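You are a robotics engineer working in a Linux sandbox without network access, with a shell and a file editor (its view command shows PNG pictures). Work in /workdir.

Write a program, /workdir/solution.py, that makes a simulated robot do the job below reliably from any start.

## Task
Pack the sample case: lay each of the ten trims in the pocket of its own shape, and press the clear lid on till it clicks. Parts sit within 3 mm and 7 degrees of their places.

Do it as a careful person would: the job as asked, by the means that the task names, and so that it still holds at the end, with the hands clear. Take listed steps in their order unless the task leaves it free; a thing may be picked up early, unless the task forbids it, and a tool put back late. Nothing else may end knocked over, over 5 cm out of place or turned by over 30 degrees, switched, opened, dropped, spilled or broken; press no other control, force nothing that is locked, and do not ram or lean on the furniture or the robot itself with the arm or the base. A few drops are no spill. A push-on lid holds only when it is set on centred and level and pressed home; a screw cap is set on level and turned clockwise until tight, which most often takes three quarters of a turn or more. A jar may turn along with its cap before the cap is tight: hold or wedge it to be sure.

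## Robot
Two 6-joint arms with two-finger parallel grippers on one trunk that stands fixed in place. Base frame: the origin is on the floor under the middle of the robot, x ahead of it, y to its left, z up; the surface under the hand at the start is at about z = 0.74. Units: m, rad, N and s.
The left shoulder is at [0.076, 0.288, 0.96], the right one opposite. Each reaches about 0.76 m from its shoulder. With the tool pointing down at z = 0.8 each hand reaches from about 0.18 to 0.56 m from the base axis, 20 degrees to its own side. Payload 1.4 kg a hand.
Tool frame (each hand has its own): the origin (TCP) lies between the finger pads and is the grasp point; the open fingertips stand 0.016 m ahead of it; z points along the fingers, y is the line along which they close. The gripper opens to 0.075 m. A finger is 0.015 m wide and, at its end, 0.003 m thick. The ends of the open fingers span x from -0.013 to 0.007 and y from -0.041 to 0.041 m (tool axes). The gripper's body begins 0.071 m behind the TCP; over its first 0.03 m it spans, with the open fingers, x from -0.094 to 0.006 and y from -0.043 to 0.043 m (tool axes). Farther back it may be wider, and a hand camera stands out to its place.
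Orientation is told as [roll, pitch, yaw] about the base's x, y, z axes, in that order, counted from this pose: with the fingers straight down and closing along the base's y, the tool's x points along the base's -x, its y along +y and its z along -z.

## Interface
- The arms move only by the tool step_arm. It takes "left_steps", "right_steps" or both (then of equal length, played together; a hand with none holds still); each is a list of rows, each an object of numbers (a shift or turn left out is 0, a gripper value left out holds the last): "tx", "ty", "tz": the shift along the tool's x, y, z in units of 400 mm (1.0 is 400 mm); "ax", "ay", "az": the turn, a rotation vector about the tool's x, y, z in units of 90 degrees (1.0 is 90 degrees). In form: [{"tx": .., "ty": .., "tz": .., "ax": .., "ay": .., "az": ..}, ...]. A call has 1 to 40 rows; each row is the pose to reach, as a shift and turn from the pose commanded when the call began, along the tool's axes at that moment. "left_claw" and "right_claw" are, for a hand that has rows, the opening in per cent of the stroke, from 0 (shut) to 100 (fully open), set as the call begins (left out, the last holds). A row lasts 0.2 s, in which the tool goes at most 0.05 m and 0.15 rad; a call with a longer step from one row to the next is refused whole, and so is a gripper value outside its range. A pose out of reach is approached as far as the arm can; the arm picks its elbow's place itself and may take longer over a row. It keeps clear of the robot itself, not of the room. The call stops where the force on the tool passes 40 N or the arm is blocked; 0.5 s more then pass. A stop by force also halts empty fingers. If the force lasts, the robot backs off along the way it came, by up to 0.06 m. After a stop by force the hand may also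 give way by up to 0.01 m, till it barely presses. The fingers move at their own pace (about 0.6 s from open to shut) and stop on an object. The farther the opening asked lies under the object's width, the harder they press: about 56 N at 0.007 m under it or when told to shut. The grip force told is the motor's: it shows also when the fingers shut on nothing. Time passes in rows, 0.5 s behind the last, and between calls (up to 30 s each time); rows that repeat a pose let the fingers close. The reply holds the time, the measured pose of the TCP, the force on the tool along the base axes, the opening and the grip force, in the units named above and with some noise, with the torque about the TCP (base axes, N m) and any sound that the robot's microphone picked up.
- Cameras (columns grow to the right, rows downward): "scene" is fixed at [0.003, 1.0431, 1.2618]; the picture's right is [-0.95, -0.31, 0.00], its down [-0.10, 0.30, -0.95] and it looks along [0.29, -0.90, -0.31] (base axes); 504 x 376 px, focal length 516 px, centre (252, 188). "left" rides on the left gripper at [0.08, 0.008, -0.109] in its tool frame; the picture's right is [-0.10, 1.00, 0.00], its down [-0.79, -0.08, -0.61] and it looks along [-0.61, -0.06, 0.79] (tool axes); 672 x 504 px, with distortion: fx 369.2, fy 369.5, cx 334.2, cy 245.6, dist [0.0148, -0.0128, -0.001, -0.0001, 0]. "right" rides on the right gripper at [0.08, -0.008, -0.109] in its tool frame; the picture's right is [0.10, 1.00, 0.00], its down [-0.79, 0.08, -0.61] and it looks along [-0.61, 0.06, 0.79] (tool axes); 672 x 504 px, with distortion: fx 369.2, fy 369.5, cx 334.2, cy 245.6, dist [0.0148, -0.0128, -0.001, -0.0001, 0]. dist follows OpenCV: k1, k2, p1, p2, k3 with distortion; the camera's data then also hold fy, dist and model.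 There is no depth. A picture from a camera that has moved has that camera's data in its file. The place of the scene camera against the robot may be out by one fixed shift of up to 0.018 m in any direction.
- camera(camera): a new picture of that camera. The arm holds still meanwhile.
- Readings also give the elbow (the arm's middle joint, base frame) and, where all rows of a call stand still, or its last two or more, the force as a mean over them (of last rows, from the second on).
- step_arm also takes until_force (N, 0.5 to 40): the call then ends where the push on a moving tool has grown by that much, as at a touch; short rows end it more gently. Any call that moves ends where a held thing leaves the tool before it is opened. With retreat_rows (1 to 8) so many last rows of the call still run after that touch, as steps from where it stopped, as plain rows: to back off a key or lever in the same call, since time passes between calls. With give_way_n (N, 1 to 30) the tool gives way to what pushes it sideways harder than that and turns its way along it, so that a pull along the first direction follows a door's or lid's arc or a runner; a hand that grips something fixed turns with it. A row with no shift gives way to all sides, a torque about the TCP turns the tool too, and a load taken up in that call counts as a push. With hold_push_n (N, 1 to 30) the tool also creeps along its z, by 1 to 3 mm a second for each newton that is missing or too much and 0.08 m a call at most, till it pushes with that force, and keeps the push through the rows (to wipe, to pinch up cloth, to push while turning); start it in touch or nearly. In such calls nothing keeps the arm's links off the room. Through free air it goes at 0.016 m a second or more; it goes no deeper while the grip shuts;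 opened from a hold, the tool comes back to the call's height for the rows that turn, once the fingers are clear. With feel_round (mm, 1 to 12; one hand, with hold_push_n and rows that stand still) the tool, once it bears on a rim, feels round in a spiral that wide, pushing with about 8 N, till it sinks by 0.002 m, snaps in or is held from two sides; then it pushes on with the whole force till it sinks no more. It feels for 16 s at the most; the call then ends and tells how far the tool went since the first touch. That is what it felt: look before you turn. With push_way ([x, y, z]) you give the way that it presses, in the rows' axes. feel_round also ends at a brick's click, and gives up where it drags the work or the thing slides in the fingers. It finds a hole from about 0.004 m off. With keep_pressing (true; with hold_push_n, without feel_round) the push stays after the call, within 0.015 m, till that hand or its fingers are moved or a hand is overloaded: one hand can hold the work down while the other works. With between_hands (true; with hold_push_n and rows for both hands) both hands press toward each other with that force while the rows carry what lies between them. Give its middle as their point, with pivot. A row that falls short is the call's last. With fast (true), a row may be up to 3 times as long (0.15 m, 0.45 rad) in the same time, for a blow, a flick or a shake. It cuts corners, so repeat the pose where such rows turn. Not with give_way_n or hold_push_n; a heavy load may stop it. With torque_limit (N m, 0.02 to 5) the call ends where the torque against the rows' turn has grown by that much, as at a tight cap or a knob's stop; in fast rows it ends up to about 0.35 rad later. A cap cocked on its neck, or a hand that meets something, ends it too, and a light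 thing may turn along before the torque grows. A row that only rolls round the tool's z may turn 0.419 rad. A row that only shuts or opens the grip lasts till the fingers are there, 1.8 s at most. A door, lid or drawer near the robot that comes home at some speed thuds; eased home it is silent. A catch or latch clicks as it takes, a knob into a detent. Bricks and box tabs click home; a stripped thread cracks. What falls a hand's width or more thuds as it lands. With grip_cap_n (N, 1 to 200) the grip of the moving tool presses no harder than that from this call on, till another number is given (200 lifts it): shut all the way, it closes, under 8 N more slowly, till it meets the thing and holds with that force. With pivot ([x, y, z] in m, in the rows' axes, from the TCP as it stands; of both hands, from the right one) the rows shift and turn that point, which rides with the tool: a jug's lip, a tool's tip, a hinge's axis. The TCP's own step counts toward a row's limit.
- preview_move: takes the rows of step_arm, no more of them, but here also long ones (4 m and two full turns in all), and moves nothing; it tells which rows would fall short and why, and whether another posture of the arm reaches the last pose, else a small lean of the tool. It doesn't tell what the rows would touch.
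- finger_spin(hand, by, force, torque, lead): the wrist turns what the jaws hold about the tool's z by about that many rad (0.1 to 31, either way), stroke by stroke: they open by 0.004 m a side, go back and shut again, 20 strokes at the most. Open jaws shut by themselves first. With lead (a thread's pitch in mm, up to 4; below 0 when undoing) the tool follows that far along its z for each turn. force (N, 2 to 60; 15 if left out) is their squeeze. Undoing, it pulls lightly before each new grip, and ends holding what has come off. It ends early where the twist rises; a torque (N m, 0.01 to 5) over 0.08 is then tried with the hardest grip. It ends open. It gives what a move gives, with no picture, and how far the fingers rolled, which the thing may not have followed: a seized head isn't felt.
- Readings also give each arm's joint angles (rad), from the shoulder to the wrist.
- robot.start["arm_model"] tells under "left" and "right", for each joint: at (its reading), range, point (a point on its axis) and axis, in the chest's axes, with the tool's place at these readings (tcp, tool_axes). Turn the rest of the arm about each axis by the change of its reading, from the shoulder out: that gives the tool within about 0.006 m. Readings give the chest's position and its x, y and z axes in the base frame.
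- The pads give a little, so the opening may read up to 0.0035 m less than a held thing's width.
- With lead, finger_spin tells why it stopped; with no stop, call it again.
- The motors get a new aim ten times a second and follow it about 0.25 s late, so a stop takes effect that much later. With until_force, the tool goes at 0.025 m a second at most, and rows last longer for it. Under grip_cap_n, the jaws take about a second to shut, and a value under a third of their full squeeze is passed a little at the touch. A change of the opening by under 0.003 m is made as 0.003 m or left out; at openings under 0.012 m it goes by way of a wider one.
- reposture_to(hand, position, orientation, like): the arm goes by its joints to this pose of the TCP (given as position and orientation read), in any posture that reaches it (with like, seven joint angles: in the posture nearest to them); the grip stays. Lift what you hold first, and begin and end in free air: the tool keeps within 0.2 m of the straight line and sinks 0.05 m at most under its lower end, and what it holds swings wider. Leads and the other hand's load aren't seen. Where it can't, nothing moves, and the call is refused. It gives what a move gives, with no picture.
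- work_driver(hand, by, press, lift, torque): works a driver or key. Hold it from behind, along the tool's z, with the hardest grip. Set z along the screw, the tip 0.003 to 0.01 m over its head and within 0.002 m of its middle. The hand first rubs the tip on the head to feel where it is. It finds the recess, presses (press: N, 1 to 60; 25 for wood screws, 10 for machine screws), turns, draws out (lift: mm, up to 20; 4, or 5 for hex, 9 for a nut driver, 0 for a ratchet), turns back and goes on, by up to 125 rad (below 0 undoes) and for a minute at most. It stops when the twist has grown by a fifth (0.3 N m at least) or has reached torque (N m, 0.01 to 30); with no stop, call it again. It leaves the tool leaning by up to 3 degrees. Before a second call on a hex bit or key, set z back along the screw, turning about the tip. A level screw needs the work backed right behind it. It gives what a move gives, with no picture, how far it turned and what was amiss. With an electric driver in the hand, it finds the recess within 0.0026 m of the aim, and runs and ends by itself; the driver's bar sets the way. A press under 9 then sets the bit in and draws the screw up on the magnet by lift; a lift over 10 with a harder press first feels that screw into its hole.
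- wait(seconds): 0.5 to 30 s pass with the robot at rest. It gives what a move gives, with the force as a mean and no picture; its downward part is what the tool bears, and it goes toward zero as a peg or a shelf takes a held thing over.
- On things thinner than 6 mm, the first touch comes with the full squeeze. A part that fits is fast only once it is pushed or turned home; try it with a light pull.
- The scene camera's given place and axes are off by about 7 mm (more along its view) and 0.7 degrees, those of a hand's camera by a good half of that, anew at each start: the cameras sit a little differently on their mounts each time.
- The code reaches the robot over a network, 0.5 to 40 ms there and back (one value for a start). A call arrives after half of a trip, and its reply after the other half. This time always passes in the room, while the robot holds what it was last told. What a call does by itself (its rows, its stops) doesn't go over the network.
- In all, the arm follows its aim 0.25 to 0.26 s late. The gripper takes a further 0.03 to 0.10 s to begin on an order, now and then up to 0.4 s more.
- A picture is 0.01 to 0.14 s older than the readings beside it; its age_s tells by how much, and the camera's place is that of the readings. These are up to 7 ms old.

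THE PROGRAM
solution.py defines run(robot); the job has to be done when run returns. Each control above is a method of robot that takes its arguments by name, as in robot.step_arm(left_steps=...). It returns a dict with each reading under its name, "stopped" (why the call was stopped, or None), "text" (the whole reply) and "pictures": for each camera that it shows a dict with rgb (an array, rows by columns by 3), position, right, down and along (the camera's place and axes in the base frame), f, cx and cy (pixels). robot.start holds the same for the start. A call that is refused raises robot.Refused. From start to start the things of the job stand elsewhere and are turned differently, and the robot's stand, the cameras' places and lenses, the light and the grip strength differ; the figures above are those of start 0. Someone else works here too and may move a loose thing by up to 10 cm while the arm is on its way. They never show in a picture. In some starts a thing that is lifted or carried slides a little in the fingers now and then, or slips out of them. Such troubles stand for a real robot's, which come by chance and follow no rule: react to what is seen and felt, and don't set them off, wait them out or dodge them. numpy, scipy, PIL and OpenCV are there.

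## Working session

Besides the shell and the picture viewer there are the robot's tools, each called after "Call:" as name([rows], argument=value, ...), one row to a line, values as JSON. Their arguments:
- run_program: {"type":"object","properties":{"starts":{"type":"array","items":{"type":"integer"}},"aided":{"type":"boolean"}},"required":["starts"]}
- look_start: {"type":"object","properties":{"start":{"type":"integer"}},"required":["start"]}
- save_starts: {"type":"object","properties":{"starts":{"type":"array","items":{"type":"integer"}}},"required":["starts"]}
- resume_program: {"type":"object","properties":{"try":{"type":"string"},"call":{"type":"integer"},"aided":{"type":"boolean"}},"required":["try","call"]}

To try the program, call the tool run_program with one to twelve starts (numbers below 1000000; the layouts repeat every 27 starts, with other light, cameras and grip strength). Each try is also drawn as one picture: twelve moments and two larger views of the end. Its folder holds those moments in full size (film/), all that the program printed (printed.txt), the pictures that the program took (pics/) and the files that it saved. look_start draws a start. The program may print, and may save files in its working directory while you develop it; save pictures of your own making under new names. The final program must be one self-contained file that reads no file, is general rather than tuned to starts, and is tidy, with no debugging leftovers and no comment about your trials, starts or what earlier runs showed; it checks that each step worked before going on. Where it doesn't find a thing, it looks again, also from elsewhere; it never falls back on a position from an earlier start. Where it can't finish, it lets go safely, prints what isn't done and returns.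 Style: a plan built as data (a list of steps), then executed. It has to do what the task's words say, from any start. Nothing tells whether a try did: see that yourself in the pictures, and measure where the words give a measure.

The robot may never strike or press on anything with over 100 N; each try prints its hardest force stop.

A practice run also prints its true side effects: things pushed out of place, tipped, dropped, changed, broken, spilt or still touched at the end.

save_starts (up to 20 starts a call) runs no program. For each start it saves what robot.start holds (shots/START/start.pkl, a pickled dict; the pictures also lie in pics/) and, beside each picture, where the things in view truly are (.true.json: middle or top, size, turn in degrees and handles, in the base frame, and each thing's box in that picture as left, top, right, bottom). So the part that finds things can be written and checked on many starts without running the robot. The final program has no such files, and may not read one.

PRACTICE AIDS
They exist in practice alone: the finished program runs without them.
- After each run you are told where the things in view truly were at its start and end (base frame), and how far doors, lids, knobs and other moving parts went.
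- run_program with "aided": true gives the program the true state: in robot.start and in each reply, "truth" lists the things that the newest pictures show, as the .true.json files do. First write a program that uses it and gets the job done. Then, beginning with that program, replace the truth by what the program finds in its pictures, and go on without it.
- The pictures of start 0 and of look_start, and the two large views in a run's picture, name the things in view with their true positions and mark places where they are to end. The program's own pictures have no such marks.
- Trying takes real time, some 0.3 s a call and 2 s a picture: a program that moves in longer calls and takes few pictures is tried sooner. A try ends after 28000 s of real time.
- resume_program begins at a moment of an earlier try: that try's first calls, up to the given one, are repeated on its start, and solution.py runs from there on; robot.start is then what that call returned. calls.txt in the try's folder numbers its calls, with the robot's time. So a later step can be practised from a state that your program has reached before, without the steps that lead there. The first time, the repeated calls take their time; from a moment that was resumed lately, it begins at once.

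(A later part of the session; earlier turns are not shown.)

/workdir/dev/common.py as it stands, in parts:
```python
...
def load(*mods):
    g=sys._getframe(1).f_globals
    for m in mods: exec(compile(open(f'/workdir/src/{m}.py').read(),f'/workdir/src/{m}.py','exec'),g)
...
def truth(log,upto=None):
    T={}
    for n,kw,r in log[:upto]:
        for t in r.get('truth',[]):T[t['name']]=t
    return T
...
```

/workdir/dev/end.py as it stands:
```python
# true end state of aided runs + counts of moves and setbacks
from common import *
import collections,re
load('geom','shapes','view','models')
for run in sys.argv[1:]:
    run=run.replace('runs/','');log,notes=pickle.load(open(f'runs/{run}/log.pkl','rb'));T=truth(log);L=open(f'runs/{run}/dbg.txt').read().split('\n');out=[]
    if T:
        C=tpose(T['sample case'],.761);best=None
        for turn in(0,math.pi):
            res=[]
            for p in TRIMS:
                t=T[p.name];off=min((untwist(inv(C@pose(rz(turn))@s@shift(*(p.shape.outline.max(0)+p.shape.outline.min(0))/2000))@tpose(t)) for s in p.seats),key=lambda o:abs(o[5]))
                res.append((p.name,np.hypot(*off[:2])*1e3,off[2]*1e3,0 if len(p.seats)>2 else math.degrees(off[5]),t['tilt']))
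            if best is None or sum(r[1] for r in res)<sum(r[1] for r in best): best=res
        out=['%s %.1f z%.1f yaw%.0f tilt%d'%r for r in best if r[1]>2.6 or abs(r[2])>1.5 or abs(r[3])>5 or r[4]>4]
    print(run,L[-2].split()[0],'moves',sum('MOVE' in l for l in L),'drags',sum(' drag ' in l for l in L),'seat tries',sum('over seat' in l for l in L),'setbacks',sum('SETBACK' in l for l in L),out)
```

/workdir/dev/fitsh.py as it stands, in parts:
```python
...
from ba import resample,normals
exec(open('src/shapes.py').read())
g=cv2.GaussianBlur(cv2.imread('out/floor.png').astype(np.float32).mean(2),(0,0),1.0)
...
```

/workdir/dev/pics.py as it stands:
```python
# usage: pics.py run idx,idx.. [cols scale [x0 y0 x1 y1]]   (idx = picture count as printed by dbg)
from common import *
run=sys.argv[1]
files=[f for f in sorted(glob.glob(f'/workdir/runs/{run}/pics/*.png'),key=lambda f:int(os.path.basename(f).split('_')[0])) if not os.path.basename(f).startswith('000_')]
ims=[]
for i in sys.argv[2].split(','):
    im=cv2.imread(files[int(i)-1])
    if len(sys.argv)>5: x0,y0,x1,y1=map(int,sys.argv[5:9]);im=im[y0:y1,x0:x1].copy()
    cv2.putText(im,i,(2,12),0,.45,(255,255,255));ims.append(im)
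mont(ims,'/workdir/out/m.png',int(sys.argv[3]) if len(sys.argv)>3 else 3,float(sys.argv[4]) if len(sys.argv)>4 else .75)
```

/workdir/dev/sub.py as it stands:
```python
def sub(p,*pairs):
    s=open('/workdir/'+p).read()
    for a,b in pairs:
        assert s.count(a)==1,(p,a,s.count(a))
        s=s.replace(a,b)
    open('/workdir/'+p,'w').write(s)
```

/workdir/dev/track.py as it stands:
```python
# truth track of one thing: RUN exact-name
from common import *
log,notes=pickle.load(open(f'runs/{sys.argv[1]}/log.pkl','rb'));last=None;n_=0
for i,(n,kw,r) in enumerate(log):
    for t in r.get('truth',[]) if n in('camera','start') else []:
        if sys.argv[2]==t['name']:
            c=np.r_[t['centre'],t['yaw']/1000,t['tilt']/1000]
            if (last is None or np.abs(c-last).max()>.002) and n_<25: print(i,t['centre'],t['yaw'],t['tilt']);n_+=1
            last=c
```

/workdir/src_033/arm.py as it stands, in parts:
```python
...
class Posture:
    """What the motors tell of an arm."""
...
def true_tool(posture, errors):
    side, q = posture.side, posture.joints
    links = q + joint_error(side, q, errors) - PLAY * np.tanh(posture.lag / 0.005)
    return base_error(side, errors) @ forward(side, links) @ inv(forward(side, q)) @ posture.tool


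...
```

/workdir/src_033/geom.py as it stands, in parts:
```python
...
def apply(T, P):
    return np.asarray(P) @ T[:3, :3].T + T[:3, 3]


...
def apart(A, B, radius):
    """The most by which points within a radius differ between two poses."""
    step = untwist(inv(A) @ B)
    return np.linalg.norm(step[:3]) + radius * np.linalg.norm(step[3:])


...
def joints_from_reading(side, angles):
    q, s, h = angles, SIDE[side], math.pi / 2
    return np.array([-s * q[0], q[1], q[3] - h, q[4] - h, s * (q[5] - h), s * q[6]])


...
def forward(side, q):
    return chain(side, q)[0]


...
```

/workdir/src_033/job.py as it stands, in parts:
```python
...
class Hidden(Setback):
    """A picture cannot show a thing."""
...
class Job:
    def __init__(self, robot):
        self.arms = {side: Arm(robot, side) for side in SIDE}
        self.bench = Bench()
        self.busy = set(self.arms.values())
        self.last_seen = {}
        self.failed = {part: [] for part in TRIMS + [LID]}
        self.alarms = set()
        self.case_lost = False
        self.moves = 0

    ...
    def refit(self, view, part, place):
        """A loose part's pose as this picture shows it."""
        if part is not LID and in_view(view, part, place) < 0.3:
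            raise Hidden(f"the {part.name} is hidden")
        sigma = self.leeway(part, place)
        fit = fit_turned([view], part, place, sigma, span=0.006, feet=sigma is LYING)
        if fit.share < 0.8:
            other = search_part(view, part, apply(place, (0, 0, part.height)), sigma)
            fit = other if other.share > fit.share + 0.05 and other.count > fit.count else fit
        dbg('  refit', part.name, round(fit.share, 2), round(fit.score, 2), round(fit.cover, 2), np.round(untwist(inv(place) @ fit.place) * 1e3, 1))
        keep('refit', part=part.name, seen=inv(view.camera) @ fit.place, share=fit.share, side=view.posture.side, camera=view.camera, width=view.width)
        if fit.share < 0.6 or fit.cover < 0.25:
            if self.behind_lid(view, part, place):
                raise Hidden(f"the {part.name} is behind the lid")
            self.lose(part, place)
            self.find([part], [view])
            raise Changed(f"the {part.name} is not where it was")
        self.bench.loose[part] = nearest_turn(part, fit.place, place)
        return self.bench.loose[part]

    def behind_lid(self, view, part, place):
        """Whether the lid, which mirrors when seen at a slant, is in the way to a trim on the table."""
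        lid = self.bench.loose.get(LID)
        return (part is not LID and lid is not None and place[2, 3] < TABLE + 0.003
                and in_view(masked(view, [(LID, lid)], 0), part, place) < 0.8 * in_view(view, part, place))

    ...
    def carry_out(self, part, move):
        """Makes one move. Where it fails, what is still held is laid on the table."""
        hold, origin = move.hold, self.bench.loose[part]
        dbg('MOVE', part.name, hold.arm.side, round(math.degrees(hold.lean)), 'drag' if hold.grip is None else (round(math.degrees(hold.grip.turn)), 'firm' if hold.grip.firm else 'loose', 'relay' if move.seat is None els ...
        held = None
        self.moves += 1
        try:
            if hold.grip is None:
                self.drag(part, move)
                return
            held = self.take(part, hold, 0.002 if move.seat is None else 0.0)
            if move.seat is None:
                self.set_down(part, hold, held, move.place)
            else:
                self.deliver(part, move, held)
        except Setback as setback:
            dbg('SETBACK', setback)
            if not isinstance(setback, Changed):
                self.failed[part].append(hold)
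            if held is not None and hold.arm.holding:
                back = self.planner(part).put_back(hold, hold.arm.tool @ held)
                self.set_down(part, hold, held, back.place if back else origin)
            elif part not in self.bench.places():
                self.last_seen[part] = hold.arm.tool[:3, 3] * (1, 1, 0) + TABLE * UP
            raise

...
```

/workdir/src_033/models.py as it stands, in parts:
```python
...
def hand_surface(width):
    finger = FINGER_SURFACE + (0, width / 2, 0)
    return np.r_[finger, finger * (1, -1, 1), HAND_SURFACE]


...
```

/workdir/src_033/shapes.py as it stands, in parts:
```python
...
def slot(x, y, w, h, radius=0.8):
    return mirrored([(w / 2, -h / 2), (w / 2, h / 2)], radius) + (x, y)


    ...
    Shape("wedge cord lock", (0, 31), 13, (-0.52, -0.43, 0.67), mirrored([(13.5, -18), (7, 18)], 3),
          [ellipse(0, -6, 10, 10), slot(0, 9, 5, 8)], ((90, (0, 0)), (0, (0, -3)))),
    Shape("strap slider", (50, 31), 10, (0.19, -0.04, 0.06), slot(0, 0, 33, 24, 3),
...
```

```bash
cd /workdir; export PYTHONPATH=$PYTHONPATH:dev; python - <<'E'
from sub import sub
sub('src/shapes.py',("slot(0, 9, 5, 8)], ((90, (0, 0)), (0, (0, -3)))),","slot(0, 9, 5, 8)], ((90, (0, 0)),)),"))
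sub('src/job.py',("""            if self.behind_lid(view, part, place):
                raise Hidden(f"the {part.name} is behind the lid")
""","""            if self.behind_lid(view, part, place) or fit.share > 0.4 and apart(fit.place, place, part.radius) < 0.003:
                raise Hidden(f"the {part.name} is partly hidden")
"""),
("""            if not isinstance(setback, Changed):
                self.failed[part].append(hold)
""","""            if not isinstance(setback, Changed) or part in self.troubled:
                self.failed[part].append(hold)
            self.troubled.add(part)
"""),
("""        self.alarms = set()
""","""        self.troubled = set()       # the parts with which a move has gone wrong
        self.alarms = set()
"""))
E
dev/build.sh; grep -n "self.refit(" src/job.py
```

```text
built
363:            seen = self.refit(view, part, place)
443:        self.refit(self.let_go(arm), part, levelled(tool @ held, place[2, 3]))
```

Call:
run_program(starts=[54,57,59,60,61,62,77,79,80], aided=true)

```text
start 54: the program ran to its end; ended at 768 s after 568 calls; force stops 0; side effects: none; picture: runs/034_start54/film.png
truly, at the start (base frame, m): sample case middle [0.33, -0.01, 0.75], turned -90.0 degrees; strap buckle middle [0.515, 0.177, 0.746], turned 119.0 degrees; round ring middle [0.385, -0.207, 0.745], turned 162.0 degrees; wedge cord lock middle [0.29, -0.184, 0.746], turned 99.0 degrees; strap slider middle [0.602, 0.2, 0.745], turned -86.0 degrees; triangle ring middle [0.314, -0.24, 0.745], turned -133.0 degrees; oval cord lock middle [0.587, 0.124, 0.746], turned 111.0 degrees; strap hook middle [0.495, -0.252, 0.745], turned 153.0 degrees; half-round ring middle [0.634, -0.012, 0.745], turned -41.0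 degrees; ladder lock middle [0.616, -0.229, 0.745], turned -61.0 degrees; bell cord end middle [0.219, 0.065, 0.747], turned -86.0 degrees; sample case lid middle [0.484, -0.016, 0.764], turned -90.0 degrees; drum hood middle [0.285, -0.337, 0.75], turned -90.0 degrees; baffle ring middle [0.38, -0.36, 0.749], turned -90.0 degrees; blue toggle button middle [0.324, 0.301, 0.759], turned -90.0 degrees; red toggle button middle [0.276, 0.301, 0.759], turned -90.0 degrees
truly, at the end (base frame, m): sample case middle [0.329, -0.011, 0.75], turned -90.0 degrees; strap buckle middle [0.361, 0.09, 0.762], turned -90.0 degrees; round ring middle [0.361, 0.041, 0.761], turned -161.0 degrees; wedge cord lock middle [0.36, -0.01, 0.762], turned -91.0 degrees; oval cord lock middle [0.298, 0.089, 0.762], turned 90.0 degrees; strap hook middle [0.298, 0.04, 0.761], turned -90.0 degrees; half-round ring middle [0.298, -0.011, 0.761], turned -90.0 degrees; ladder lock middle [0.3, -0.06, 0.761], turned -90.0 degrees; sample case lid middle [0.329, -0.011, 0.776], turned -90.0 degrees; toggle spring middle [0.28, 0.472, 0.753], turned -90.0 degrees; toggle spring middle [0.28, 0.508, 0.753], turned -90.0 degrees; toggle spring middle [0.28, 0.436, 0.753], turned -90.0 degrees; spring holder middle [0.28, 0.49, 0.744], turned -90.0 degrees; rotor middle [0.258, -0.501, 0.747], turned -70.0 degrees; small thumb nut middle [0.258, -0.565, 0.747], turned -90.0 degrees; green toggle button middle [0.276, 0.349, 0.759], turned -90.0 degrees
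the case is packed and closed

start 57: the program ran to its end; ended at 798 s after 561 calls; force stops 0; side effects: none; picture: runs/034_start57/film.png
truly, at the start (base frame, m): sample case middle [0.404, 0.079, 0.75], turned -87.0 degrees; strap buckle middle [0.579, 0.252, 0.746], turned -147.0 degrees; round ring middle [0.334, -0.215, 0.745], turned 169.0 degrees; wedge cord lock middle [0.403, -0.215, 0.746], turned 16.0 degrees; strap slider middle [0.68, 0.192, 0.745], turned 178.0 degrees; triangle ring middle [0.421, -0.12, 0.745], turned -96.0 degrees; oval cord lock middle [0.307, 0.332, 0.746], turned 46.0 degrees; strap hook middle [0.632, -0.194, 0.745], turned -131.0 degrees; half-round ring middle [0.537, 0.146, 0.745], turned 149.0 degrees; ladder lock middle [0.501, -0.142, 0.745], turned -72.0 degrees; bell cord end middle [0.524, 0.263, 0.747], turned -164.0 degrees; sample case lid middle [0.724, 0.041, 0.764], turned 12.0 degrees; red toggle button middle [0.376, 0.351, 0.759], turned -90.0 degrees; blue toggle button middle [0.424, 0.351, 0.759], turned -90.0 degrees; button holder middle [0.4, 0.375, 0.745], turned -90.0 degrees; green toggle button middle [0.376, 0.399, 0.759], turned -90.0 degrees
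truly, at the end (base frame, m): sample case middle [0.404, 0.079, 0.75], turned -87.0 degrees; strap buckle middle [0.429, 0.181, 0.762], turned -87.0 degrees; round ring middle [0.431, 0.13, 0.761], turned -61.0 degrees; wedge cord lock middle [0.436, 0.081, 0.762], turned -87.0 degrees; strap slider middle [0.438, 0.031, 0.761], turned 93.0 degrees; triangle ring middle [0.442, -0.02, 0.761], turned -87.0 degrees; oval cord lock middle [0.368, 0.179, 0.762], turned -87.0 degrees; strap hook middle [0.369, 0.129, 0.761], turned -87.0 degrees; half-round ring middle [0.373, 0.077, 0.761], turned -87.0 degrees; ladder lock middle [0.376, 0.027, 0.761], turned -87.0 degrees; bell cord end middle [0.378, -0.023, 0.763], turned -87.0 degrees; sample case lid middle [0.404, 0.079, 0.776], turned 93.0 degrees; small thumb nut middle [0.358, -0.515, 0.747], turned -90.0 degrees; green toggle button middle [0.376, 0.399, 0.759], turned -90.0 degrees; rotor middle [0.358, -0.451, 0.747], turned -70.0 degrees; spring holder middle [0.38, 0.54, 0.744], turned -90.0 degrees
the case is packed and closed

start 59: the program ran to its end; ended at 812 s after 574 calls; force stops 0; side effects: none; picture: runs/034_start59/film.png
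truly, at the start (base frame, m): sample case middle [0.302, 0.05, 0.75], turned -90.0 degrees; strap buckle middle [0.347, 0.263, 0.746], turned 177.0 degrees; round ring middle [0.197, -0.194, 0.745], turned -162.0 degrees; wedge cord lock middle [0.257, -0.143, 0.746], turned 31.0 degrees; strap slider middle [0.504, 0.271, 0.745], turned -33.0 degrees; triangle ring middle [0.396, -0.165, 0.745], turned 15.0 degrees; oval cord lock middle [0.423, 0.293, 0.746], turned 107.0 degrees; strap hook middle [0.62, -0.241, 0.745], turned -139.0 degrees; half-round ring middle [0.411, 0.192, 0.745], turned 93.0 degrees; ladder lock middle [0.543, -0.106, 0.745], turned -129.0 degrees; bell cord end middle [0.64, 0.27, 0.747], turned 144.0 degrees; sample case lid middle [0.595, 0.043, 0.764], turned -160.0 degrees; separator base middle [0.395, -0.505, 0.779], turned -90.0 degrees; small thumb nut middle [0.258, -0.515, 0.747], turned -90.0 degrees; rotor middle [0.258, -0.451, 0.747], turned -70.0 degrees; floor disc middle [0.252, -0.373, 0.745], turned -90.0 degrees
truly, at the end (base frame, m): sample case middle [0.302, 0.051, 0.75], turned -90.0 degrees; strap buckle middle [0.332, 0.151, 0.762], turned -90.0 degrees; round ring middle [0.334, 0.1, 0.761], turned 4.0 degrees; wedge cord lock middle [0.334, 0.051, 0.762], turned -90.0 degrees; strap slider middle [0.334, 0.001, 0.761], turned -90.0 degrees; oval cord lock middle [0.27, 0.151, 0.762], turned 90.0 degrees; strap hook middle [0.271, 0.101, 0.761], turned -90.0 degrees; half-round ring middle [0.272, 0.05, 0.761], turned -89.0 degrees; ladder lock middle [0.272, -0.001, 0.761], turned -90.0 degrees; bell cord end middle [0.272, -0.05, 0.763], turned -90.0 degrees; sample case lid middle [0.302, 0.051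, 0.776], turned -90.0 degrees; small thumb nut middle [0.258, -0.515, 0.747], turned -90.0 degrees; green toggle button middle [0.276, 0.399, 0.759], turned -90.0 degrees; spring holder middle [0.28, 0.54, 0.744], turned -90.0 degrees; yellow toggle button middle [0.324, 0.399, 0.759], turned -90.0 degrees; rotor middle [0.258, -0.451, 0.747], turned -70.0 degrees
the case is packed and closed

start 60: the program ran to its end; ended at 1611 s after 1124 calls; force stops 0; side effects: none; picture: runs/034_start60/film.png
truly, at the start (base frame, m): sample case middle [0.256, 0.121, 0.75], turned 91.0 degrees; strap buckle middle [0.459, 0.314, 0.746], turned 2.0 degrees; round ring middle [0.337, -0.059, 0.745], turned -79.0 degrees; wedge cord lock middle [0.502, -0.169, 0.746], turned 24.0 degrees; strap slider middle [0.342, 0.294, 0.745], turned -117.0 degrees; triangle ring middle [0.267, -0.073, 0.745], turned -77.0 degrees; oval cord lock middle [0.395, 0.286, 0.746], turned -168.0 degrees; strap hook middle [0.47, -0.077, 0.745], turned 44.0 degrees; half-round ring middle [0.618, -0.006, 0.745], turned -31.0 degrees; ladder lock middle [0.621, -0.112, 0.745], turned -149.0 degrees; bell cord end middle [0.386, 0.2, 0.747], turned -18.0 degrees; sample case lid middle [0.494, 0.114, 0.764], turned -90.0 degrees; small thumb nut middle [0.258, -0.465, 0.747], turned -90.0 degrees; rotor middle [0.258, -0.401, 0.747], turned -70.0 degrees; separator base middle [0.395, -0.455, 0.779], turned -90.0 degrees; floor disc middle [0.252, -0.323, 0.745], turned -90.0 degrees
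truly, at the end (base frame, m): sample case middle [0.256, 0.121, 0.75], turned 91.0 degrees; strap buckle middle [0.227, 0.021, 0.762], turned 91.0 degrees; round ring middle [0.225, 0.07, 0.761], turned -160.0 degrees; wedge cord lock middle [0.211, -0.041, 0.746], turned 24.0 degrees; strap slider middle [0.223, 0.171, 0.761], turned -89.0 degrees; triangle ring middle [0.221, 0.221, 0.761], turned 91.0 degrees; oval cord lock middle [0.289, 0.021, 0.762], turned 91.0 degrees; strap hook middle [0.288, 0.072, 0.761], turned 91.0 degrees; half-round ring middle [0.286, 0.122, 0.761], turned 91.0 degrees; ladder lock middle [0.284, 0.172, 0.761], turned 91.0 degrees; bell cord end middle [0.285, 0.221, 0.763], turned 90.0 degrees; sample case lid middle [0.494, 0.114, 0.764], turned -90.0 degrees; green toggle button middle [0.276, 0.449, 0.759], turned -90.0 degrees; red toggle button middle [0.276, 0.401, 0.759], turned -90.0 degrees; small thumb nut middle [0.258, -0.465, 0.747], turned -90.0 degrees; blue toggle button middle [0.324, 0.401, 0.759], turned -90.0 degrees
lay the wedge cord lock in its pocket: the wedge cord lock took too many moves
press the lid on: not every trim is in its pocket
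lay the wedge cord lock in its pocket: the wedge cord lock took too many moves
press the lid on: not every trim is in its pocket
lay the wedge cord lock in its pocket: the wedge cord lock cannot be reached
press the lid on: not every trim is in its pocket
lay the wedge cord lock in its pocket: the wedge cord lock cannot be reached
press the lid on: not every trim is in its pocket
lay the wedge cord lock in its pocket: the wedge cord lock cannot be reached
press the lid on: not every trim is in its pocket
not done: wedge cord lock, lid

start 61: the program ran to its end; ended at 1065 s after 724 calls; force stops 0; side effects: none; picture: runs/034_start61/film.png
truly, at the start (base frame, m): sample case middle [0.406, -0.023, 0.75], turned -84.0 degrees; strap buckle middle [0.575, 0.179, 0.746], turned 69.0 degrees; round ring middle [0.7, -0.26, 0.745], turned -73.0 degrees; wedge cord lock middle [0.54, -0.247, 0.746], turned 63.0 degrees; strap slider middle [0.659, -0.192, 0.745], turned 86.0 degrees; triangle ring middle [0.359, -0.202, 0.745], turned -79.0 degrees; oval cord lock middle [0.591, 0.267, 0.746], turned 93.0 degrees; strap hook middle [0.551, -0.095, 0.745], turned 80.0 degrees; half-round ring middle [0.557, 0.043, 0.745], turned 2.0 degrees; ladder lock middle [0.437, -0.216, 0.745], turned -11.0 degrees; bell cord end middle [0.407, 0.217, 0.747], turned -33.0 degrees; sample case lid middle [0.749, 0.087, 0.764], turned -96.0 degrees; small thumb nut middle [0.358, -0.565, 0.747], turned -90.0 degrees; rotor middle [0.358, -0.501, 0.747], turned -70.0 degrees; toggle spring middle [0.38, 0.436, 0.753], turned -90.0 degrees; toggle spring middle [0.38, 0.472, 0.753], turned -90.0 degrees
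truly, at the end (base frame, m): sample case middle [0.407, -0.023, 0.75], turned -84.0 degrees; strap buckle middle [0.427, 0.08, 0.762], turned -84.0 degrees; round ring middle [0.431, 0.029, 0.761], turned -61.0 degrees; wedge cord lock middle [0.439, -0.02, 0.762], turned -85.0 degrees; strap slider middle [0.444, -0.07, 0.761], turned 97.0 degrees; triangle ring middle [0.449, -0.119, 0.761], turned -85.0 degrees; oval cord lock middle [0.365, 0.074, 0.762], turned 96.0 degrees; strap hook middle [0.369, 0.024, 0.761], turned -84.0 degrees; half-round ring middle [0.375, -0.026, 0.761], turned -84.0 degrees; ladder lock middle [0.382, -0.077, 0.761], turned -84.0 degrees; bell cord end middle [0.387, -0.124, 0.763], turned -86.0 degrees; sample case lid middle [0.407, -0.023, 0.776], turned -84.0 degrees; rotor middle [0.358, -0.501, 0.747], turned -70.0 degrees; small thumb nut middle [0.358, -0.565, 0.747], turned -90.0 degrees; floor disc middle [0.352, -0.423, 0.745], turned -90.0 degrees; toggle spring middle [0.38, 0.436, 0.753], turned -90.0 degrees
press the lid on: the lid cannot be reached
press the lid on: the lid has moved
press the lid on: the lid cannot be reached
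the case is packed and closed

start 62: the program ran to its end; ended at 886 s after 640 calls; force stops 0; side effects: none; picture: runs/034_start62/film.png
truly, at the start (base frame, m): sample case middle [0.28, 0.04, 0.75], turned -90.0 degrees; strap buckle middle [0.427, 0.289, 0.746], turned -42.0 degrees; round ring middle [0.408, -0.206, 0.745], turned -10.0 degrees; wedge cord lock middle [0.567, -0.227, 0.746], turned 161.0 degrees; strap slider middle [0.264, 0.221, 0.745], turned -99.0 degrees; triangle ring middle [0.277, -0.155, 0.745], turned 44.0 degrees; oval cord lock middle [0.338, 0.273, 0.746], turned -32.0 degrees; strap hook middle [0.203, -0.157, 0.745], turned 43.0 degrees; half-round ring middle [0.201, 0.232, 0.745], turned 128.0 degrees; ladder lock middle [0.485, -0.111, 0.745], turned 111.0 degrees; bell cord end middle [0.542, 0.046, 0.747], turned 19.0 degrees; sample case lid middle [0.441, 0.079, 0.764], turned -91.0 degrees; drum hood middle [0.235, -0.287, 0.75], turned -90.0 degrees; baffle ring middle [0.33, -0.31, 0.749], turned -90.0 degrees; separator drum middle [0.421, -0.308, 0.776], turned -140.0 degrees; floor disc middle [0.202, -0.373, 0.745], turned -90.0 degrees
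truly, at the end (base frame, m): sample case middle [0.28, 0.04, 0.75], turned -90.0 degrees; strap buckle middle [0.31, 0.139, 0.762], turned -90.0 degrees; round ring middle [0.311, 0.088, 0.761], turned 58.0 degrees; wedge cord lock middle [0.31, 0.04, 0.762], turned -90.0 degrees; strap slider middle [0.31, -0.009, 0.761], turned -90.0 degrees; triangle ring middle [0.313, -0.061, 0.761], turned -90.0 degrees; oval cord lock middle [0.249, 0.14, 0.762], turned -90.0 degrees; strap hook middle [0.247, 0.089, 0.761], turned -91.0 degrees; half-round ring middle [0.25, 0.039, 0.761], turned -90.0 degrees; ladder lock middle [0.249, -0.01, 0.761], turned -90.0 degrees; bell cord end middle [0.249, -0.06, 0.763], turned -90.0 degrees; sample case lid middle [0.28, 0.04, 0.776], turned -90.0 degrees; separator base middle [0.345, -0.505, 0.779], turned -90.0 degrees; small thumb nut middle [0.208, -0.515, 0.747], turned -90.0 degrees; yellow toggle button middle [0.274, 0.399, 0.759], turned -90.0 degrees; green toggle button middle [0.226, 0.399, 0.759], turned -90.0 degrees
lay the bell cord end in its pocket: the bell cord end is not as it should be in the hand
the case is packed and closed

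start 77: the program ran to its end; ended at 983 s after 672 calls; force stops 0; side effects: sep drum was pushed out of place; picture: runs/034_start77/film.png
truly, at the start (base frame, m): sample case middle [0.424, 0.083, 0.75], turned -88.0 degrees; strap buckle middle [0.49, 0.338, 0.746], turned -92.0 degrees; round ring middle [0.529, -0.102, 0.745], turned -150.0 degrees; wedge cord lock middle [0.412, -0.112, 0.746], turned 8.0 degrees; strap slider middle [0.572, 0.321, 0.745], turned -162.0 degrees; triangle ring middle [0.328, -0.106, 0.745], turned -166.0 degrees; oval cord lock middle [0.507, 0.253, 0.746], turned -175.0 degrees; strap hook middle [0.707, -0.167, 0.745], turned -44.0 degrees; half-round ring middle [0.559, 0.152, 0.745], turned 9.0 degrees; ladder lock middle [0.548, -0.012, 0.745], turned -65.0 degrees; bell cord end middle [0.373, 0.311, 0.747], turned -104.0 degrees; sample case lid middle [0.678, 0.096, 0.764], turned 85.0 degrees; red toggle button middle [0.376, 0.401, 0.759], turned -90.0 degrees; blue toggle button middle [0.424, 0.401, 0.759], turned -90.0 degrees; drum hood middle [0.385, -0.237, 0.75], turned -90.0 degrees; button holder middle [0.4, 0.425, 0.745], turned -90.0 degrees
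truly, at the end (base frame, m): sample case middle [0.424, 0.083, 0.75], turned -88.0 degrees; strap buckle middle [0.451, 0.184, 0.762], turned -88.0 degrees; round ring middle [0.454, 0.133, 0.761], turned -51.0 degrees; wedge cord lock middle [0.454, 0.084, 0.762], turned -89.0 degrees; strap slider middle [0.455, 0.034, 0.761], turned 92.0 degrees; triangle ring middle [0.459, -0.016, 0.761], turned -88.0 degrees; oval cord lock middle [0.39, 0.181, 0.762], turned 92.0 degrees; strap hook middle [0.39, 0.131, 0.761], turned -87.0 degrees; half-round ring middle [0.392, 0.082, 0.761], turned -88.0 degrees; ladder lock middle [0.395, 0.031, 0.761], turned -88.0 degrees; bell cord end middle [0.395, -0.018, 0.763], turned -88.0 degrees; sample case lid middle [0.424, 0.083, 0.776], turned -88.0 degrees; small thumb nut middle [0.358, -0.465, 0.747], turned -90.0 degrees; green toggle button middle [0.376, 0.449, 0.759], turned -90.0 degrees; rotor middle [0.358, -0.401, 0.747], turned -70.0 degrees; red toggle button middle [0.376, 0.401, 0.759], turned -90.0 degrees
lay the strap hook in its pocket: the strap hook did not follow the fingertips
lay the strap hook in its pocket: the strap hook was not gripped
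lay the strap hook in its pocket: the strap hook was not gripped
the case is packed and closed

start 79: the program ran to its end; ended at 787 s after 538 calls; force stops 0; side effects: none; picture: runs/034_start79/film.png
truly, at the start (base frame, m): sample case middle [0.313, 0.011, 0.75], turned -79.0 degrees; strap buckle middle [0.264, 0.239, 0.746], turned 178.0 degrees; round ring middle [0.634, -0.163, 0.745], turned -19.0 degrees; wedge cord lock middle [0.343, -0.203, 0.746], turned -156.0 degrees; strap slider middle [0.476, 0.234, 0.745], turned 154.0 degrees; triangle ring middle [0.418, -0.196, 0.745], turned 3.0 degrees; oval cord lock middle [0.545, 0.208, 0.746], turned -154.0 degrees; strap hook middle [0.681, -0.064, 0.745], turned 124.0 degrees; half-round ring middle [0.388, 0.239, 0.745], turned -134.0 degrees; ladder lock middle [0.499, -0.149, 0.745], turned -57.0 degrees; bell cord end middle [0.476, 0.361, 0.747], turned 81.0 degrees; sample case lid middle [0.502, 0.04, 0.764], turned -90.0 degrees; drum hood middle [0.285, -0.287, 0.75], turned -90.0 degrees; baffle ring middle [0.38, -0.31, 0.749], turned -90.0 degrees; separator drum middle [0.471, -0.308, 0.776], turned -140.0 degrees; blue toggle button middle [0.324, 0.351, 0.759], turned -90.0 degrees
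truly, at the end (base frame, m): sample case middle [0.313, 0.011, 0.75], turned -79.0 degrees; strap buckle middle [0.323, 0.116, 0.762], turned -79.0 degrees; round ring middle [0.333, 0.066, 0.761], turned 60.0 degrees; wedge cord lock middle [0.343, 0.017, 0.762], turned -79.0 degrees; strap slider middle [0.354, -0.032, 0.761], turned 101.0 degrees; triangle ring middle [0.364, -0.081, 0.761], turned -79.0 degrees; oval cord lock middle [0.264, 0.103, 0.762], turned 101.0 degrees; strap hook middle [0.271, 0.053, 0.761], turned -79.0 degrees; half-round ring middle [0.284, 0.005, 0.761], turned -79.0 degrees; ladder lock middle [0.293, -0.043, 0.761], turned -79.0 degrees; bell cord end middle [0.302, -0.092, 0.763], turned -80.0 degrees; sample case lid middle [0.313, 0.011, 0.776], turned 101.0 degrees; green toggle button middle [0.276, 0.399, 0.759], turned -90.0 degrees; yellow toggle button middle [0.324, 0.399, 0.759], turned -90.0 degrees; spring holder middle [0.28, 0.54, 0.744], turned -90.0 degrees; separator base middle [0.395, -0.505, 0.779], turned -90.0 degrees
lay the strap buckle in its pocket: the strap buckle is not where it was
the case is packed and closed

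start 80: the program ran to its end; ended at 971 s after 674 calls; force stops 0; side effects: none; picture: runs/034_start80/film.png
truly, at the start (base frame, m): sample case middle [0.373, 0.017, 0.75], turned -87.0 degrees; strap buckle middle [0.441, 0.238, 0.746], turned -144.0 degrees; round ring middle [0.608, -0.192, 0.745], turned -3.0 degrees; wedge cord lock middle [0.327, -0.179, 0.746], turned -133.0 degrees; strap slider middle [0.648, 0.108, 0.745], turned 132.0 degrees; triangle ring middle [0.367, -0.241, 0.745], turned -164.0 degrees; oval cord lock middle [0.568, 0.326, 0.746], turned -110.0 degrees; strap hook middle [0.49, -0.183, 0.745], turned 45.0 degrees; half-round ring middle [0.319, 0.22, 0.745], turned 61.0 degrees; ladder lock middle [0.704, -0.254, 0.745], turned -175.0 degrees; bell cord end middle [0.584, 0.26, 0.747], turned -20.0 degrees; sample case lid middle [0.539, -0.003, 0.764], turned -90.0 degrees; drum hood middle [0.335, -0.337, 0.75], turned -90.0 degrees; red toggle button middle [0.326, 0.301, 0.759], turned -90.0 degrees; blue toggle button middle [0.374, 0.301, 0.759], turned -90.0 degrees; baffle ring middle [0.43, -0.36, 0.749], turned -90.0 degrees
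truly, at the end (base frame, m): sample case middle [0.373, 0.017, 0.75], turned -87.0 degrees; strap buckle middle [0.399, 0.117, 0.762], turned -87.0 degrees; round ring middle [0.401, 0.068, 0.761], turned 172.0 degrees; wedge cord lock middle [0.403, 0.018, 0.762], turned -87.0 degrees; strap slider middle [0.406, -0.032, 0.761], turned 93.0 degrees; triangle ring middle [0.409, -0.082, 0.761], turned -88.0 degrees; oval cord lock middle [0.337, 0.114, 0.762], turned -87.0 degrees; strap hook middle [0.337, 0.066, 0.761], turned -87.0 degrees; half-round ring middle [0.34, 0.015, 0.761], turned -87.0 degrees; ladder lock middle [0.344, -0.035, 0.761], turned -87.0 degrees; bell cord end middle [0.345, -0.084, 0.763], turned -87.0 degrees; sample case lid middle [0.373, 0.017, 0.776], turned -88.0 degrees; rotor middle [0.308, -0.501, 0.747], turned -70.0 degrees; small thumb nut middle [0.308, -0.565, 0.747], turned -90.0 degrees; spring holder middle [0.33, 0.49, 0.744], turned -90.0 degrees; separator base middle [0.445, -0.555, 0.779], turned -90.0 degrees
lay the wedge cord lock in its pocket: the wedge cord lock is not where it was
lay the strap buckle in its pocket: stopped in row 4 (left hand): the held thing left the tool; the commanded pose is now the measured one
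lay the oval cord lock in its pocket: stopped in row 12 (left hand): the held thing left the tool; the commanded pose is now the measured one
the case is packed and closed
```

```bash
cd /workdir; export PYTHONPATH=$PYTHONPATH:dev; python dev/end.py runs/034_start*; python dev/track.py 034_start77 "separator drum"; grep -n "MOVE\|SETBACK\|dragged\|gripped" runs/034_start77/dbg.txt | tail -32| cut -c1-130; cat dev/rel.py; python dev/rel.py 034_start77
```

```text
034_start54 757s moves 15 drags 0 seat tries 12 setbacks 0 []
034_start57 787s moves 14 drags 0 seat tries 14 setbacks 0 []
034_start59 801s moves 14 drags 0 seat tries 11 setbacks 0 []
034_start60 1602s moves 36 drags 24 seat tries 10 setbacks 0 ['wedge cord lock 162.1 z-16.0 yaw-67 tilt0']
034_start61 1054s moves 17 drags 0 seat tries 12 setbacks 1 []
034_start62 876s moves 15 drags 0 seat tries 14 setbacks 1 []
034_start77 972s moves 17 drags 2 seat tries 14 setbacks 3 []
034_start79 775s moves 13 drags 0 seat tries 12 setbacks 1 []
034_start80 960s moves 17 drags 0 seat tries 14 setbacks 3 []
39 [0.571, -0.258, 0.776] -140.0 0
504 [0.557, -0.227, 0.777] 164.0 81
519 [0.529, -0.25, 0.776] -175.0 0
74:268s c191 p46   gripped 0.0332 0.034 54.8
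89:294s c215 p52 MOVE oval cord lock left 0 90 firm direct 0.0302
94:308s c225 p54   gripped 0.0174 0.019 55.2
113:338s c249 p60 MOVE round ring right 28 30 firm direct 2.1699
119:373s c264 p62   gripped 0.0326 0.034 55.1
132:394s c282 p66 MOVE strap slider left 20 90 firm direct 0.5449
138:419s c295 p68   gripped 0.0222 0.024 54.8
157:447s c319 p74 MOVE half-round ring left 20 90 firm direct 0.5495
163:467s c331 p76   gripped 0.0263 0.028 54.9
175:488s c349 p80 MOVE ladder lock right 20 0 firm direct 1.4933
181:514s c362 p82   gripped 0.0316 0.033 55
193:531s c380 p86 MOVE strap hook right 46 drag 4.3334
199:557s c397 p89   dragged [-0.0071 -0.0023 0.0009] [-0.0248 0.0059 0]
200:557s c397 p89 SETBACK the strap hook did not follow the fingertips
202:557s c397 p89 MOVE strap hook right 51 105 loose relay 9.8553
208:583s c411 p91   gripped 0.0108 0.0486 54.9
209:584s c413 p91 SETBACK the strap hook was not gripped
210:584s c413 p91 FAILED lay the strap hook in its pocket the strap hook was not gripped
213:617s c433 p94 MOVE strap hook right 51 120 loose relay 10.5216
219:644s c448 p96   gripped 0 0.0489 35.9
220:645s c450 p96 SETBACK the strap hook was not gripped
221:645s c450 p96 FAILED lay the strap hook in its pocket the strap hook was not gripped
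224:678s c470 p99 MOVE strap hook right 56 drag 6.9742
231:711s c492 p102   dragged [-0.0187 -0.0189 0.0009] [-0.0219 -0.0044 0]
232:711s c492 p102 MOVE strap hook right 51 0 firm relay 6.8483
241:748s c512 p104   gripped 0.0067 0.0118 54.9
247:770s c528 p106 MOVE strap hook left 20 90 firm direct 1.0125
253:799s c545 p108   gripped 0.0455 0.047 55.4
283:859s c589 p119 MOVE lid left 46 0 loose relay 7.3466
289:891s c604 p121   gripped 0.0692 0.07 54.8
294:913s c620 p123 MOVE lid left -12 90 firm direct 0.2878
299:931s c630 p125   gripped 0.0156 0.016 55.2
from common import *
ims=[]
for run in sys.argv[1:]:
    log,notes=pickle.load(open(f'runs/{run}/log.pkl','rb'))
    r=[n for n in notes if n[0]=='bench'][-1][3]['relief']
    im=cv2.applyColorMap((np.sqrt(np.clip(r/.2,0,1))*255).astype(np.uint8),cv2.COLORMAP_TURBO).transpose(1,0,2)[::-1,::-1].copy()
    for x in np.arange(0,1,.1): cv2.putText(im,'%.1f'%x,(0,int((.95-x)/.002)),0,.4,(255,255,255))
    for y in np.arange(-.6,.7,.2): cv2.putText(im,'%.1f'%y,(int((.7-y)/.002)-10,495),0,.4,(255,255,255))
    cv2.putText(im,run,(300,12),0,.45,(255,255,255));ims.append(im)
mont(ims,'out/m.png',2,1)
```

View /workdir/out/m.png

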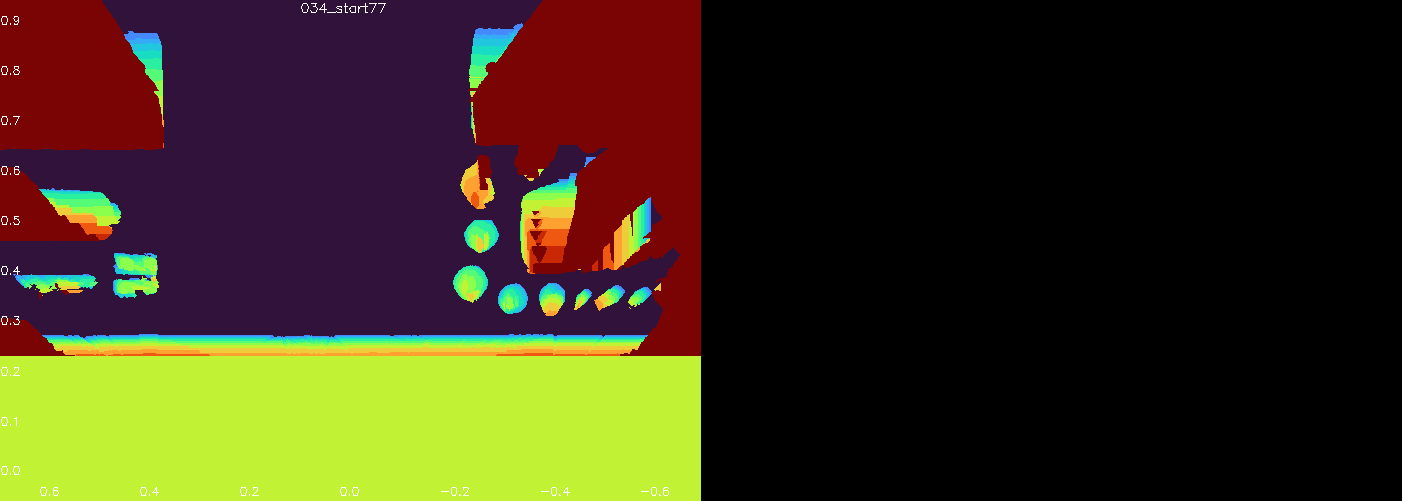

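```bash
cd /workdir; export PYTHONPATH=$PYTHONPATH:dev; sed -n 193,246p runs/034_start77/dbg.txt | cut -c1-130; cat > dev/near.py <<'E'
# near.py RUN "thing" c0 c1 : how near the hand comes to a thing's first box along the commanded rows
from common import *
load('geom','shapes','view','models','find','arm')
run,name=sys.argv[1:3];c0,c1=map(int,sys.argv[3:5])
log,notes=pickle.load(open(f'runs/{run}/log.pkl','rb'));t=truth(log,100)[name];E=[n[3] for n in notes if n[0]=='bench'][-1]['arms'];print(t['centre'],t['size'],t['foot_top_z'])
r=max(t['size'][:2])/2
for i in range(c0,c1):
    n,kw,rep=log[i]
    if n!='step_arm':continue
    s='left' if 'left_steps' in kw else 'right';q=joints_from_reading(s,rep[s+'_joint angles']);T=true_tool(Posture(s,q,q*0,forward(s,q)),E[s][0])
    H=hand_surface(rep[s+'_width']);P=apply(T,H);d=np.hypot(np.maximum(np.linalg.norm(P[:,:2]-t['centre'][:2],axis=1)-r,0),np.maximum(P[:,2]-t['foot_top_z'][1],0));j=d.argmin()
    print(i,s,len(kw[s+'_steps']),T[:3,3],'gap %.3f'%d[j],H[j],rep[s+'_contact_force'],rep.get('heard') or '')
E
python dev/near.py 034_start77 "separator drum" 380 525 | awk 'NR==1 || /gap 0.0[0-4]/ || /heard|thud/'; python dev/pics.py 034_start77 87,90,95,100,103,104 3 0.8
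```

```text
531s c380 p86 MOVE strap hook right 46 drag 4.3334
541s c383 p87   refit strap hook 0.94 0.94 1 [-1.4 -1.4 -0.4 -3.4 0.1 3.2]
545s c385 p87   landed [0.1 0.1 2.4] dq [0 -5 -1 5 2 -5] lag [9 32 -19 -22 -18 -7]
545s c386 p88   refit strap hook 0.95 0.95 0.93 [-0.2 0.1 0.2 -1.9 0.1 1.7]
550s c390 p88   landed [-0.2 -0.4 0.1] dq [0 -3 10 -11 -3 3] lag [8 35 -29 -10 -15 -10]
557s c397 p89 found strap hook 0.9019 [0.6994 -0.17 0.7406] -44 0.0007
557s c397 p89   dragged [-0.0071 -0.0023 0.0009] [-0.0248 0.0059 0]
557s c397 p89 SETBACK the strap hook did not follow the fingertips
557s c397 p89 FAILED lay the strap hook in its pocket the strap hook did not follow the fingertips
557s c397 p89 MOVE strap hook right 51 105 loose relay 9.8553
568s c402 p90   refit strap hook 0.91 0.91 1 [-0.6 -1.5 0 -5.7 2.4 -0.6]
572s c404 p90   landed [-0.5 0.2 -0.4] dq [0 -2 5 -3 3 3] lag [8 32 10 -15 -19 -13]
572s c405 p91   refit strap hook 0.77 0.77 1 [-2.9 0.2 -0.7 -5.5 0.2 1.3]
577s c407 p91   landed [-4.3 -0.8 -3.4] dq [2 -1 10 10 -5 -6] lag [7 33 1 -25 -14 -7]
581s c409 p91   landed [-0.8 -0.7 -1.3] dq [-2 -1 6 -1 4 -2] lag [9 33 1 -19 -21 -8]
583s c411 p91   gripped 0.0108 0.0486 54.9
584s c413 p91 SETBACK the strap hook was not gripped
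584s c413 p91 FAILED lay the strap hook in its pocket the strap hook was not gripped
595s c420 p91   sync True [-4 11 8 -2 0 -4]
617s c433 p94 found strap hook 0.7943 [0.7245 -0.1614 0.7401] -29 0.0007
617s c433 p94 MOVE strap hook right 51 120 loose relay 10.5216
624s c436 p94   sync True [1 3 -8 5 -3 0]
634s c441 p95   refit strap hook 0.9 0.9 1 [-3.7 -3.5 -0.2 -6.2 1.4 8]
638s c443 p95   landed [1 -0.7 2.1] dq [0 -3 0 -2 -7 -1] lag [8 34 -21 -16 -11 -10]
638s c444 p96   refit strap hook 0.84 0.36 1 [-2.5 -1.2 0 -5.6 -0.6 -9.3]
643s c446 p96   landed [-1.7 0.2 -2.7] dq [1 2 3 2 1 0] lag [7 31 -23 -18 -12 -10]
644s c448 p96   gripped 0 0.0489 35.9
645s c450 p96 SETBACK the strap hook was not gripped
645s c450 p96 FAILED lay the strap hook in its pocket the strap hook was not gripped
657s c457 p96   sync True [-1 2 -9 9 2 7]
678s c470 p99 found strap hook 0.74 [0.7517 -0.1624 0.7406] -79 0.0022
678s c470 p99 MOVE strap hook right 56 drag 6.9742
685s c473 p99   sync True [0 2 -11 2 0 0]
695s c478 p100   refit strap hook 0.88 0.88 1 [0.9 -5 -0.3 -7.2 1.4 -3.1]
700s c480 p100   landed [-0.5 0.1 -0.2] dq [1 1 -5 9 -5 1] lag [7 31 -16 -27 -10 -11]
700s c481 p101   refit strap hook 0.79 0.79 1 [-1.3 -0.9 -0.4 -5.7 1.1 -4.1]
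705s c485 p101   landed [-0.7 -0.1 -1.2] dq [-1 0 6 -6 2 -2] lag [8 32 -24 -20 -13 -9]
711s c492 p102 found strap hook 0.8298 [0.7272 -0.1821 0.7409] -88 0.0051
711s c492 p102   dragged [-0.0187 -0.0189 0.0009] [-0.0219 -0.0044 0]
711s c492 p102 MOVE strap hook right 51 0 firm relay 6.8483
720s c497 p103   refit strap hook 0.91 0.91 1 [0.3 -1.1 -0.3 -0.6 -0.6 4]
725s c499 p103   landed [-4.4 16.6 -6.3] dq [19 9 7 -14 -4 -19] lag [-12 23 2 -7 -9 9]
729s c501 p103   landed [2.7 -3.9 5.9] dq [-8 -4 -16 17 6 10] lag [7 28 19 -26 -15 -8]
734s c503 p103   landed [1.4 -0.7 3.4] dq [-2 -5 2 -4 -1 9] lag [5 31 9 -13 -12 -11]
734s c504 p104   refit strap hook 0.83 0.53 1 [-1.3 -1.1 -1.4 -1.1 -2.5 1.3]
738s c506 p104   landed [1.6 -1.6 3.2] dq [-3 -5 3 -6 1 9] lag [7 33 7 -9 -14 -14]
743s c508 p104   landed [0.5 0.1 2.8] dq [-1 -5 -2 6 2 2] lag [5 34 12 -19 -14 -10]
748s c510 p104   landed [0.7 -0.3 1.4] dq [-1 -2 0 -1 0 0] lag [6 33 10 -14 -13 -9]
748s c512 p104   gripped 0.0067 0.0118 54.9
758s c519 p105   held 0.65 0.3 0.66 [0 -1.1 -0.6 1.1 -7.7 1.9]
758s c519 p105   held again False 0.66 0.66 [0 -1.6 -0.6 0.4 -9.1 0.4]
762s c521 p105   landed [1.6 -1 0.3] dq [-3 2 -5 3 -1 1] lag [7 28 14 -18 -12 -8]
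767s c523 p105   landed [-0.4 -1.3 0.4] dq [-1 -2 -2 12 0 6] lag [8 31 15 -29 -12 -14]
770s c528 p106   refit strap hook 0.86 0.86 1 [-0.1 2 0.4 -3.4 1.1 -3.1]
[0.571, -0.258, 0.776] [0.083, 0.06, 0.072] [0.74, 0.812]
390 right 18 [ 0.699 -0.168  0.763] gap 0.027 [ 0.077  0.02  -0.108] [-6.4, -3.7, 2.0] 
392 right 15 [ 0.675 -0.164  0.763] gap 0.026 [ 0.072  0.02  -0.108] [3.9, 1.7, -1.7] 
404 right 20 [ 0.689 -0.166  0.773] gap 0.033 [ 0.006 -0.064 -0.062] [1.1, 0.6, 1.9] 
407 right 20 [ 0.683 -0.165  0.753] gap 0.031 [ 0.006 -0.064 -0.062] [-4.4, -2.0, 3.2] 
409 right 20 [ 0.687 -0.165  0.757] gap 0.033 [ 0.006 -0.064 -0.062] [-1.5, -1.2, 1.9] 
411 right 1 [ 0.687 -0.164  0.756] gap 0.046 [ 0.007 -0.052 -0.071] [-3.1, -1.2, 1.6] 
413 right 1 [ 0.687 -0.164  0.756] gap 0.034 [ 0.006 -0.063 -0.062] [-3.3, -1.6, 2.7] 
440 right 38 [ 0.677 -0.168  0.828] gap 0.038 [ 0.099 -0.02  -0.108] [-5.0, -1.3, 0.8] 
443 right 19 [ 0.711 -0.165  0.775] gap 0.029 [ 0.088 -0.02  -0.108] [-3.6, -1.6, 1.5] 
446 right 18 [ 0.706 -0.164  0.755] gap 0.026 [ 0.007 -0.052 -0.1  ] [-5.1, -2.0, 1.7] 
448 right 1 [ 0.706 -0.164  0.755] gap 0.027 [ 0.007 -0.052 -0.1  ] [-5.9, -1.9, 1.0] 
450 right 1 [ 0.706 -0.164  0.755] gap 0.026 [ 0.007 -0.052 -0.1  ] [-6.5, -2.5, 2.2] 
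452 right 6 [ 0.706 -0.165  0.824] gap 0.031 [ 0.099 -0.02  -0.108] [-0.1, -0.5, -2.3] 
480 right 19 [ 0.741 -0.158  0.787] gap 0.040 [-0.077 -0.052 -0.1  ] [-5.8, -1.9, 2.1] 
483 right 1 [ 0.742 -0.158  0.788] gap 0.041 [-0.077 -0.052 -0.1  ] [-5.5, -1.8, 1.7] 
485 right 18 [ 0.739 -0.157  0.76 ] gap 0.025 [-0.094 -0.052 -0.1  ] [-6.2, -1.2, 1.6] 
487 right 14 [ 0.714 -0.166  0.756] gap 0.003 [-0.077 -0.052 -0.1  ] [1.7, 0.9, -1.7] 
491 right 2 [ 0.712 -0.166  0.829] gap 0.038 [-0.052 -0.066 -0.062] [1.8, 0.4, -1.9] 
496 right 24 [ 0.677 -0.181  0.828] gap 0.026 [ 0.099 -0.02  -0.108] [-4.1, -0.5, 0.8] 
499 right 20 [ 0.713 -0.169  0.767] gap 0.020 [ 0.072 -0.02  -0.13 ] [-0.1, 0.4, 1.4] 
501 right 19 [ 0.72  -0.185  0.779] gap 0.004 [ 0.099 -0.02  -0.119] [0.0, -1.2, 1.8] 
503 right 20 [ 0.718 -0.182  0.777] gap 0.007 [ 0.099 -0.02  -0.119] [0.4, 0.2, 0.6] 
506 right 20 [ 0.717 -0.181  0.761] gap 0.007 [ 0.099 -0.02  -0.108] [0.4, -0.4, 1.3] 
508 right 20 [ 0.717 -0.181  0.761] gap 0.009 [ 0.099 -0.02  -0.108] [0.1, -0.7, 0.9] 
510 right 21 [ 0.717 -0.181  0.759] gap 0.009 [ 0.099 -0.02  -0.108] [0.4, 0.1, 1.8] 
512 right 1 [ 0.717 -0.18   0.76 ] gap 0.009 [ 0.088 -0.02  -0.119] [-1.9, -1.4, 2.1] 
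514 right 5 [ 0.714 -0.181  0.78 ] gap 0.008 [ 0.099 -0.02  -0.108] [2.7, 0.8, -2.2] 
```

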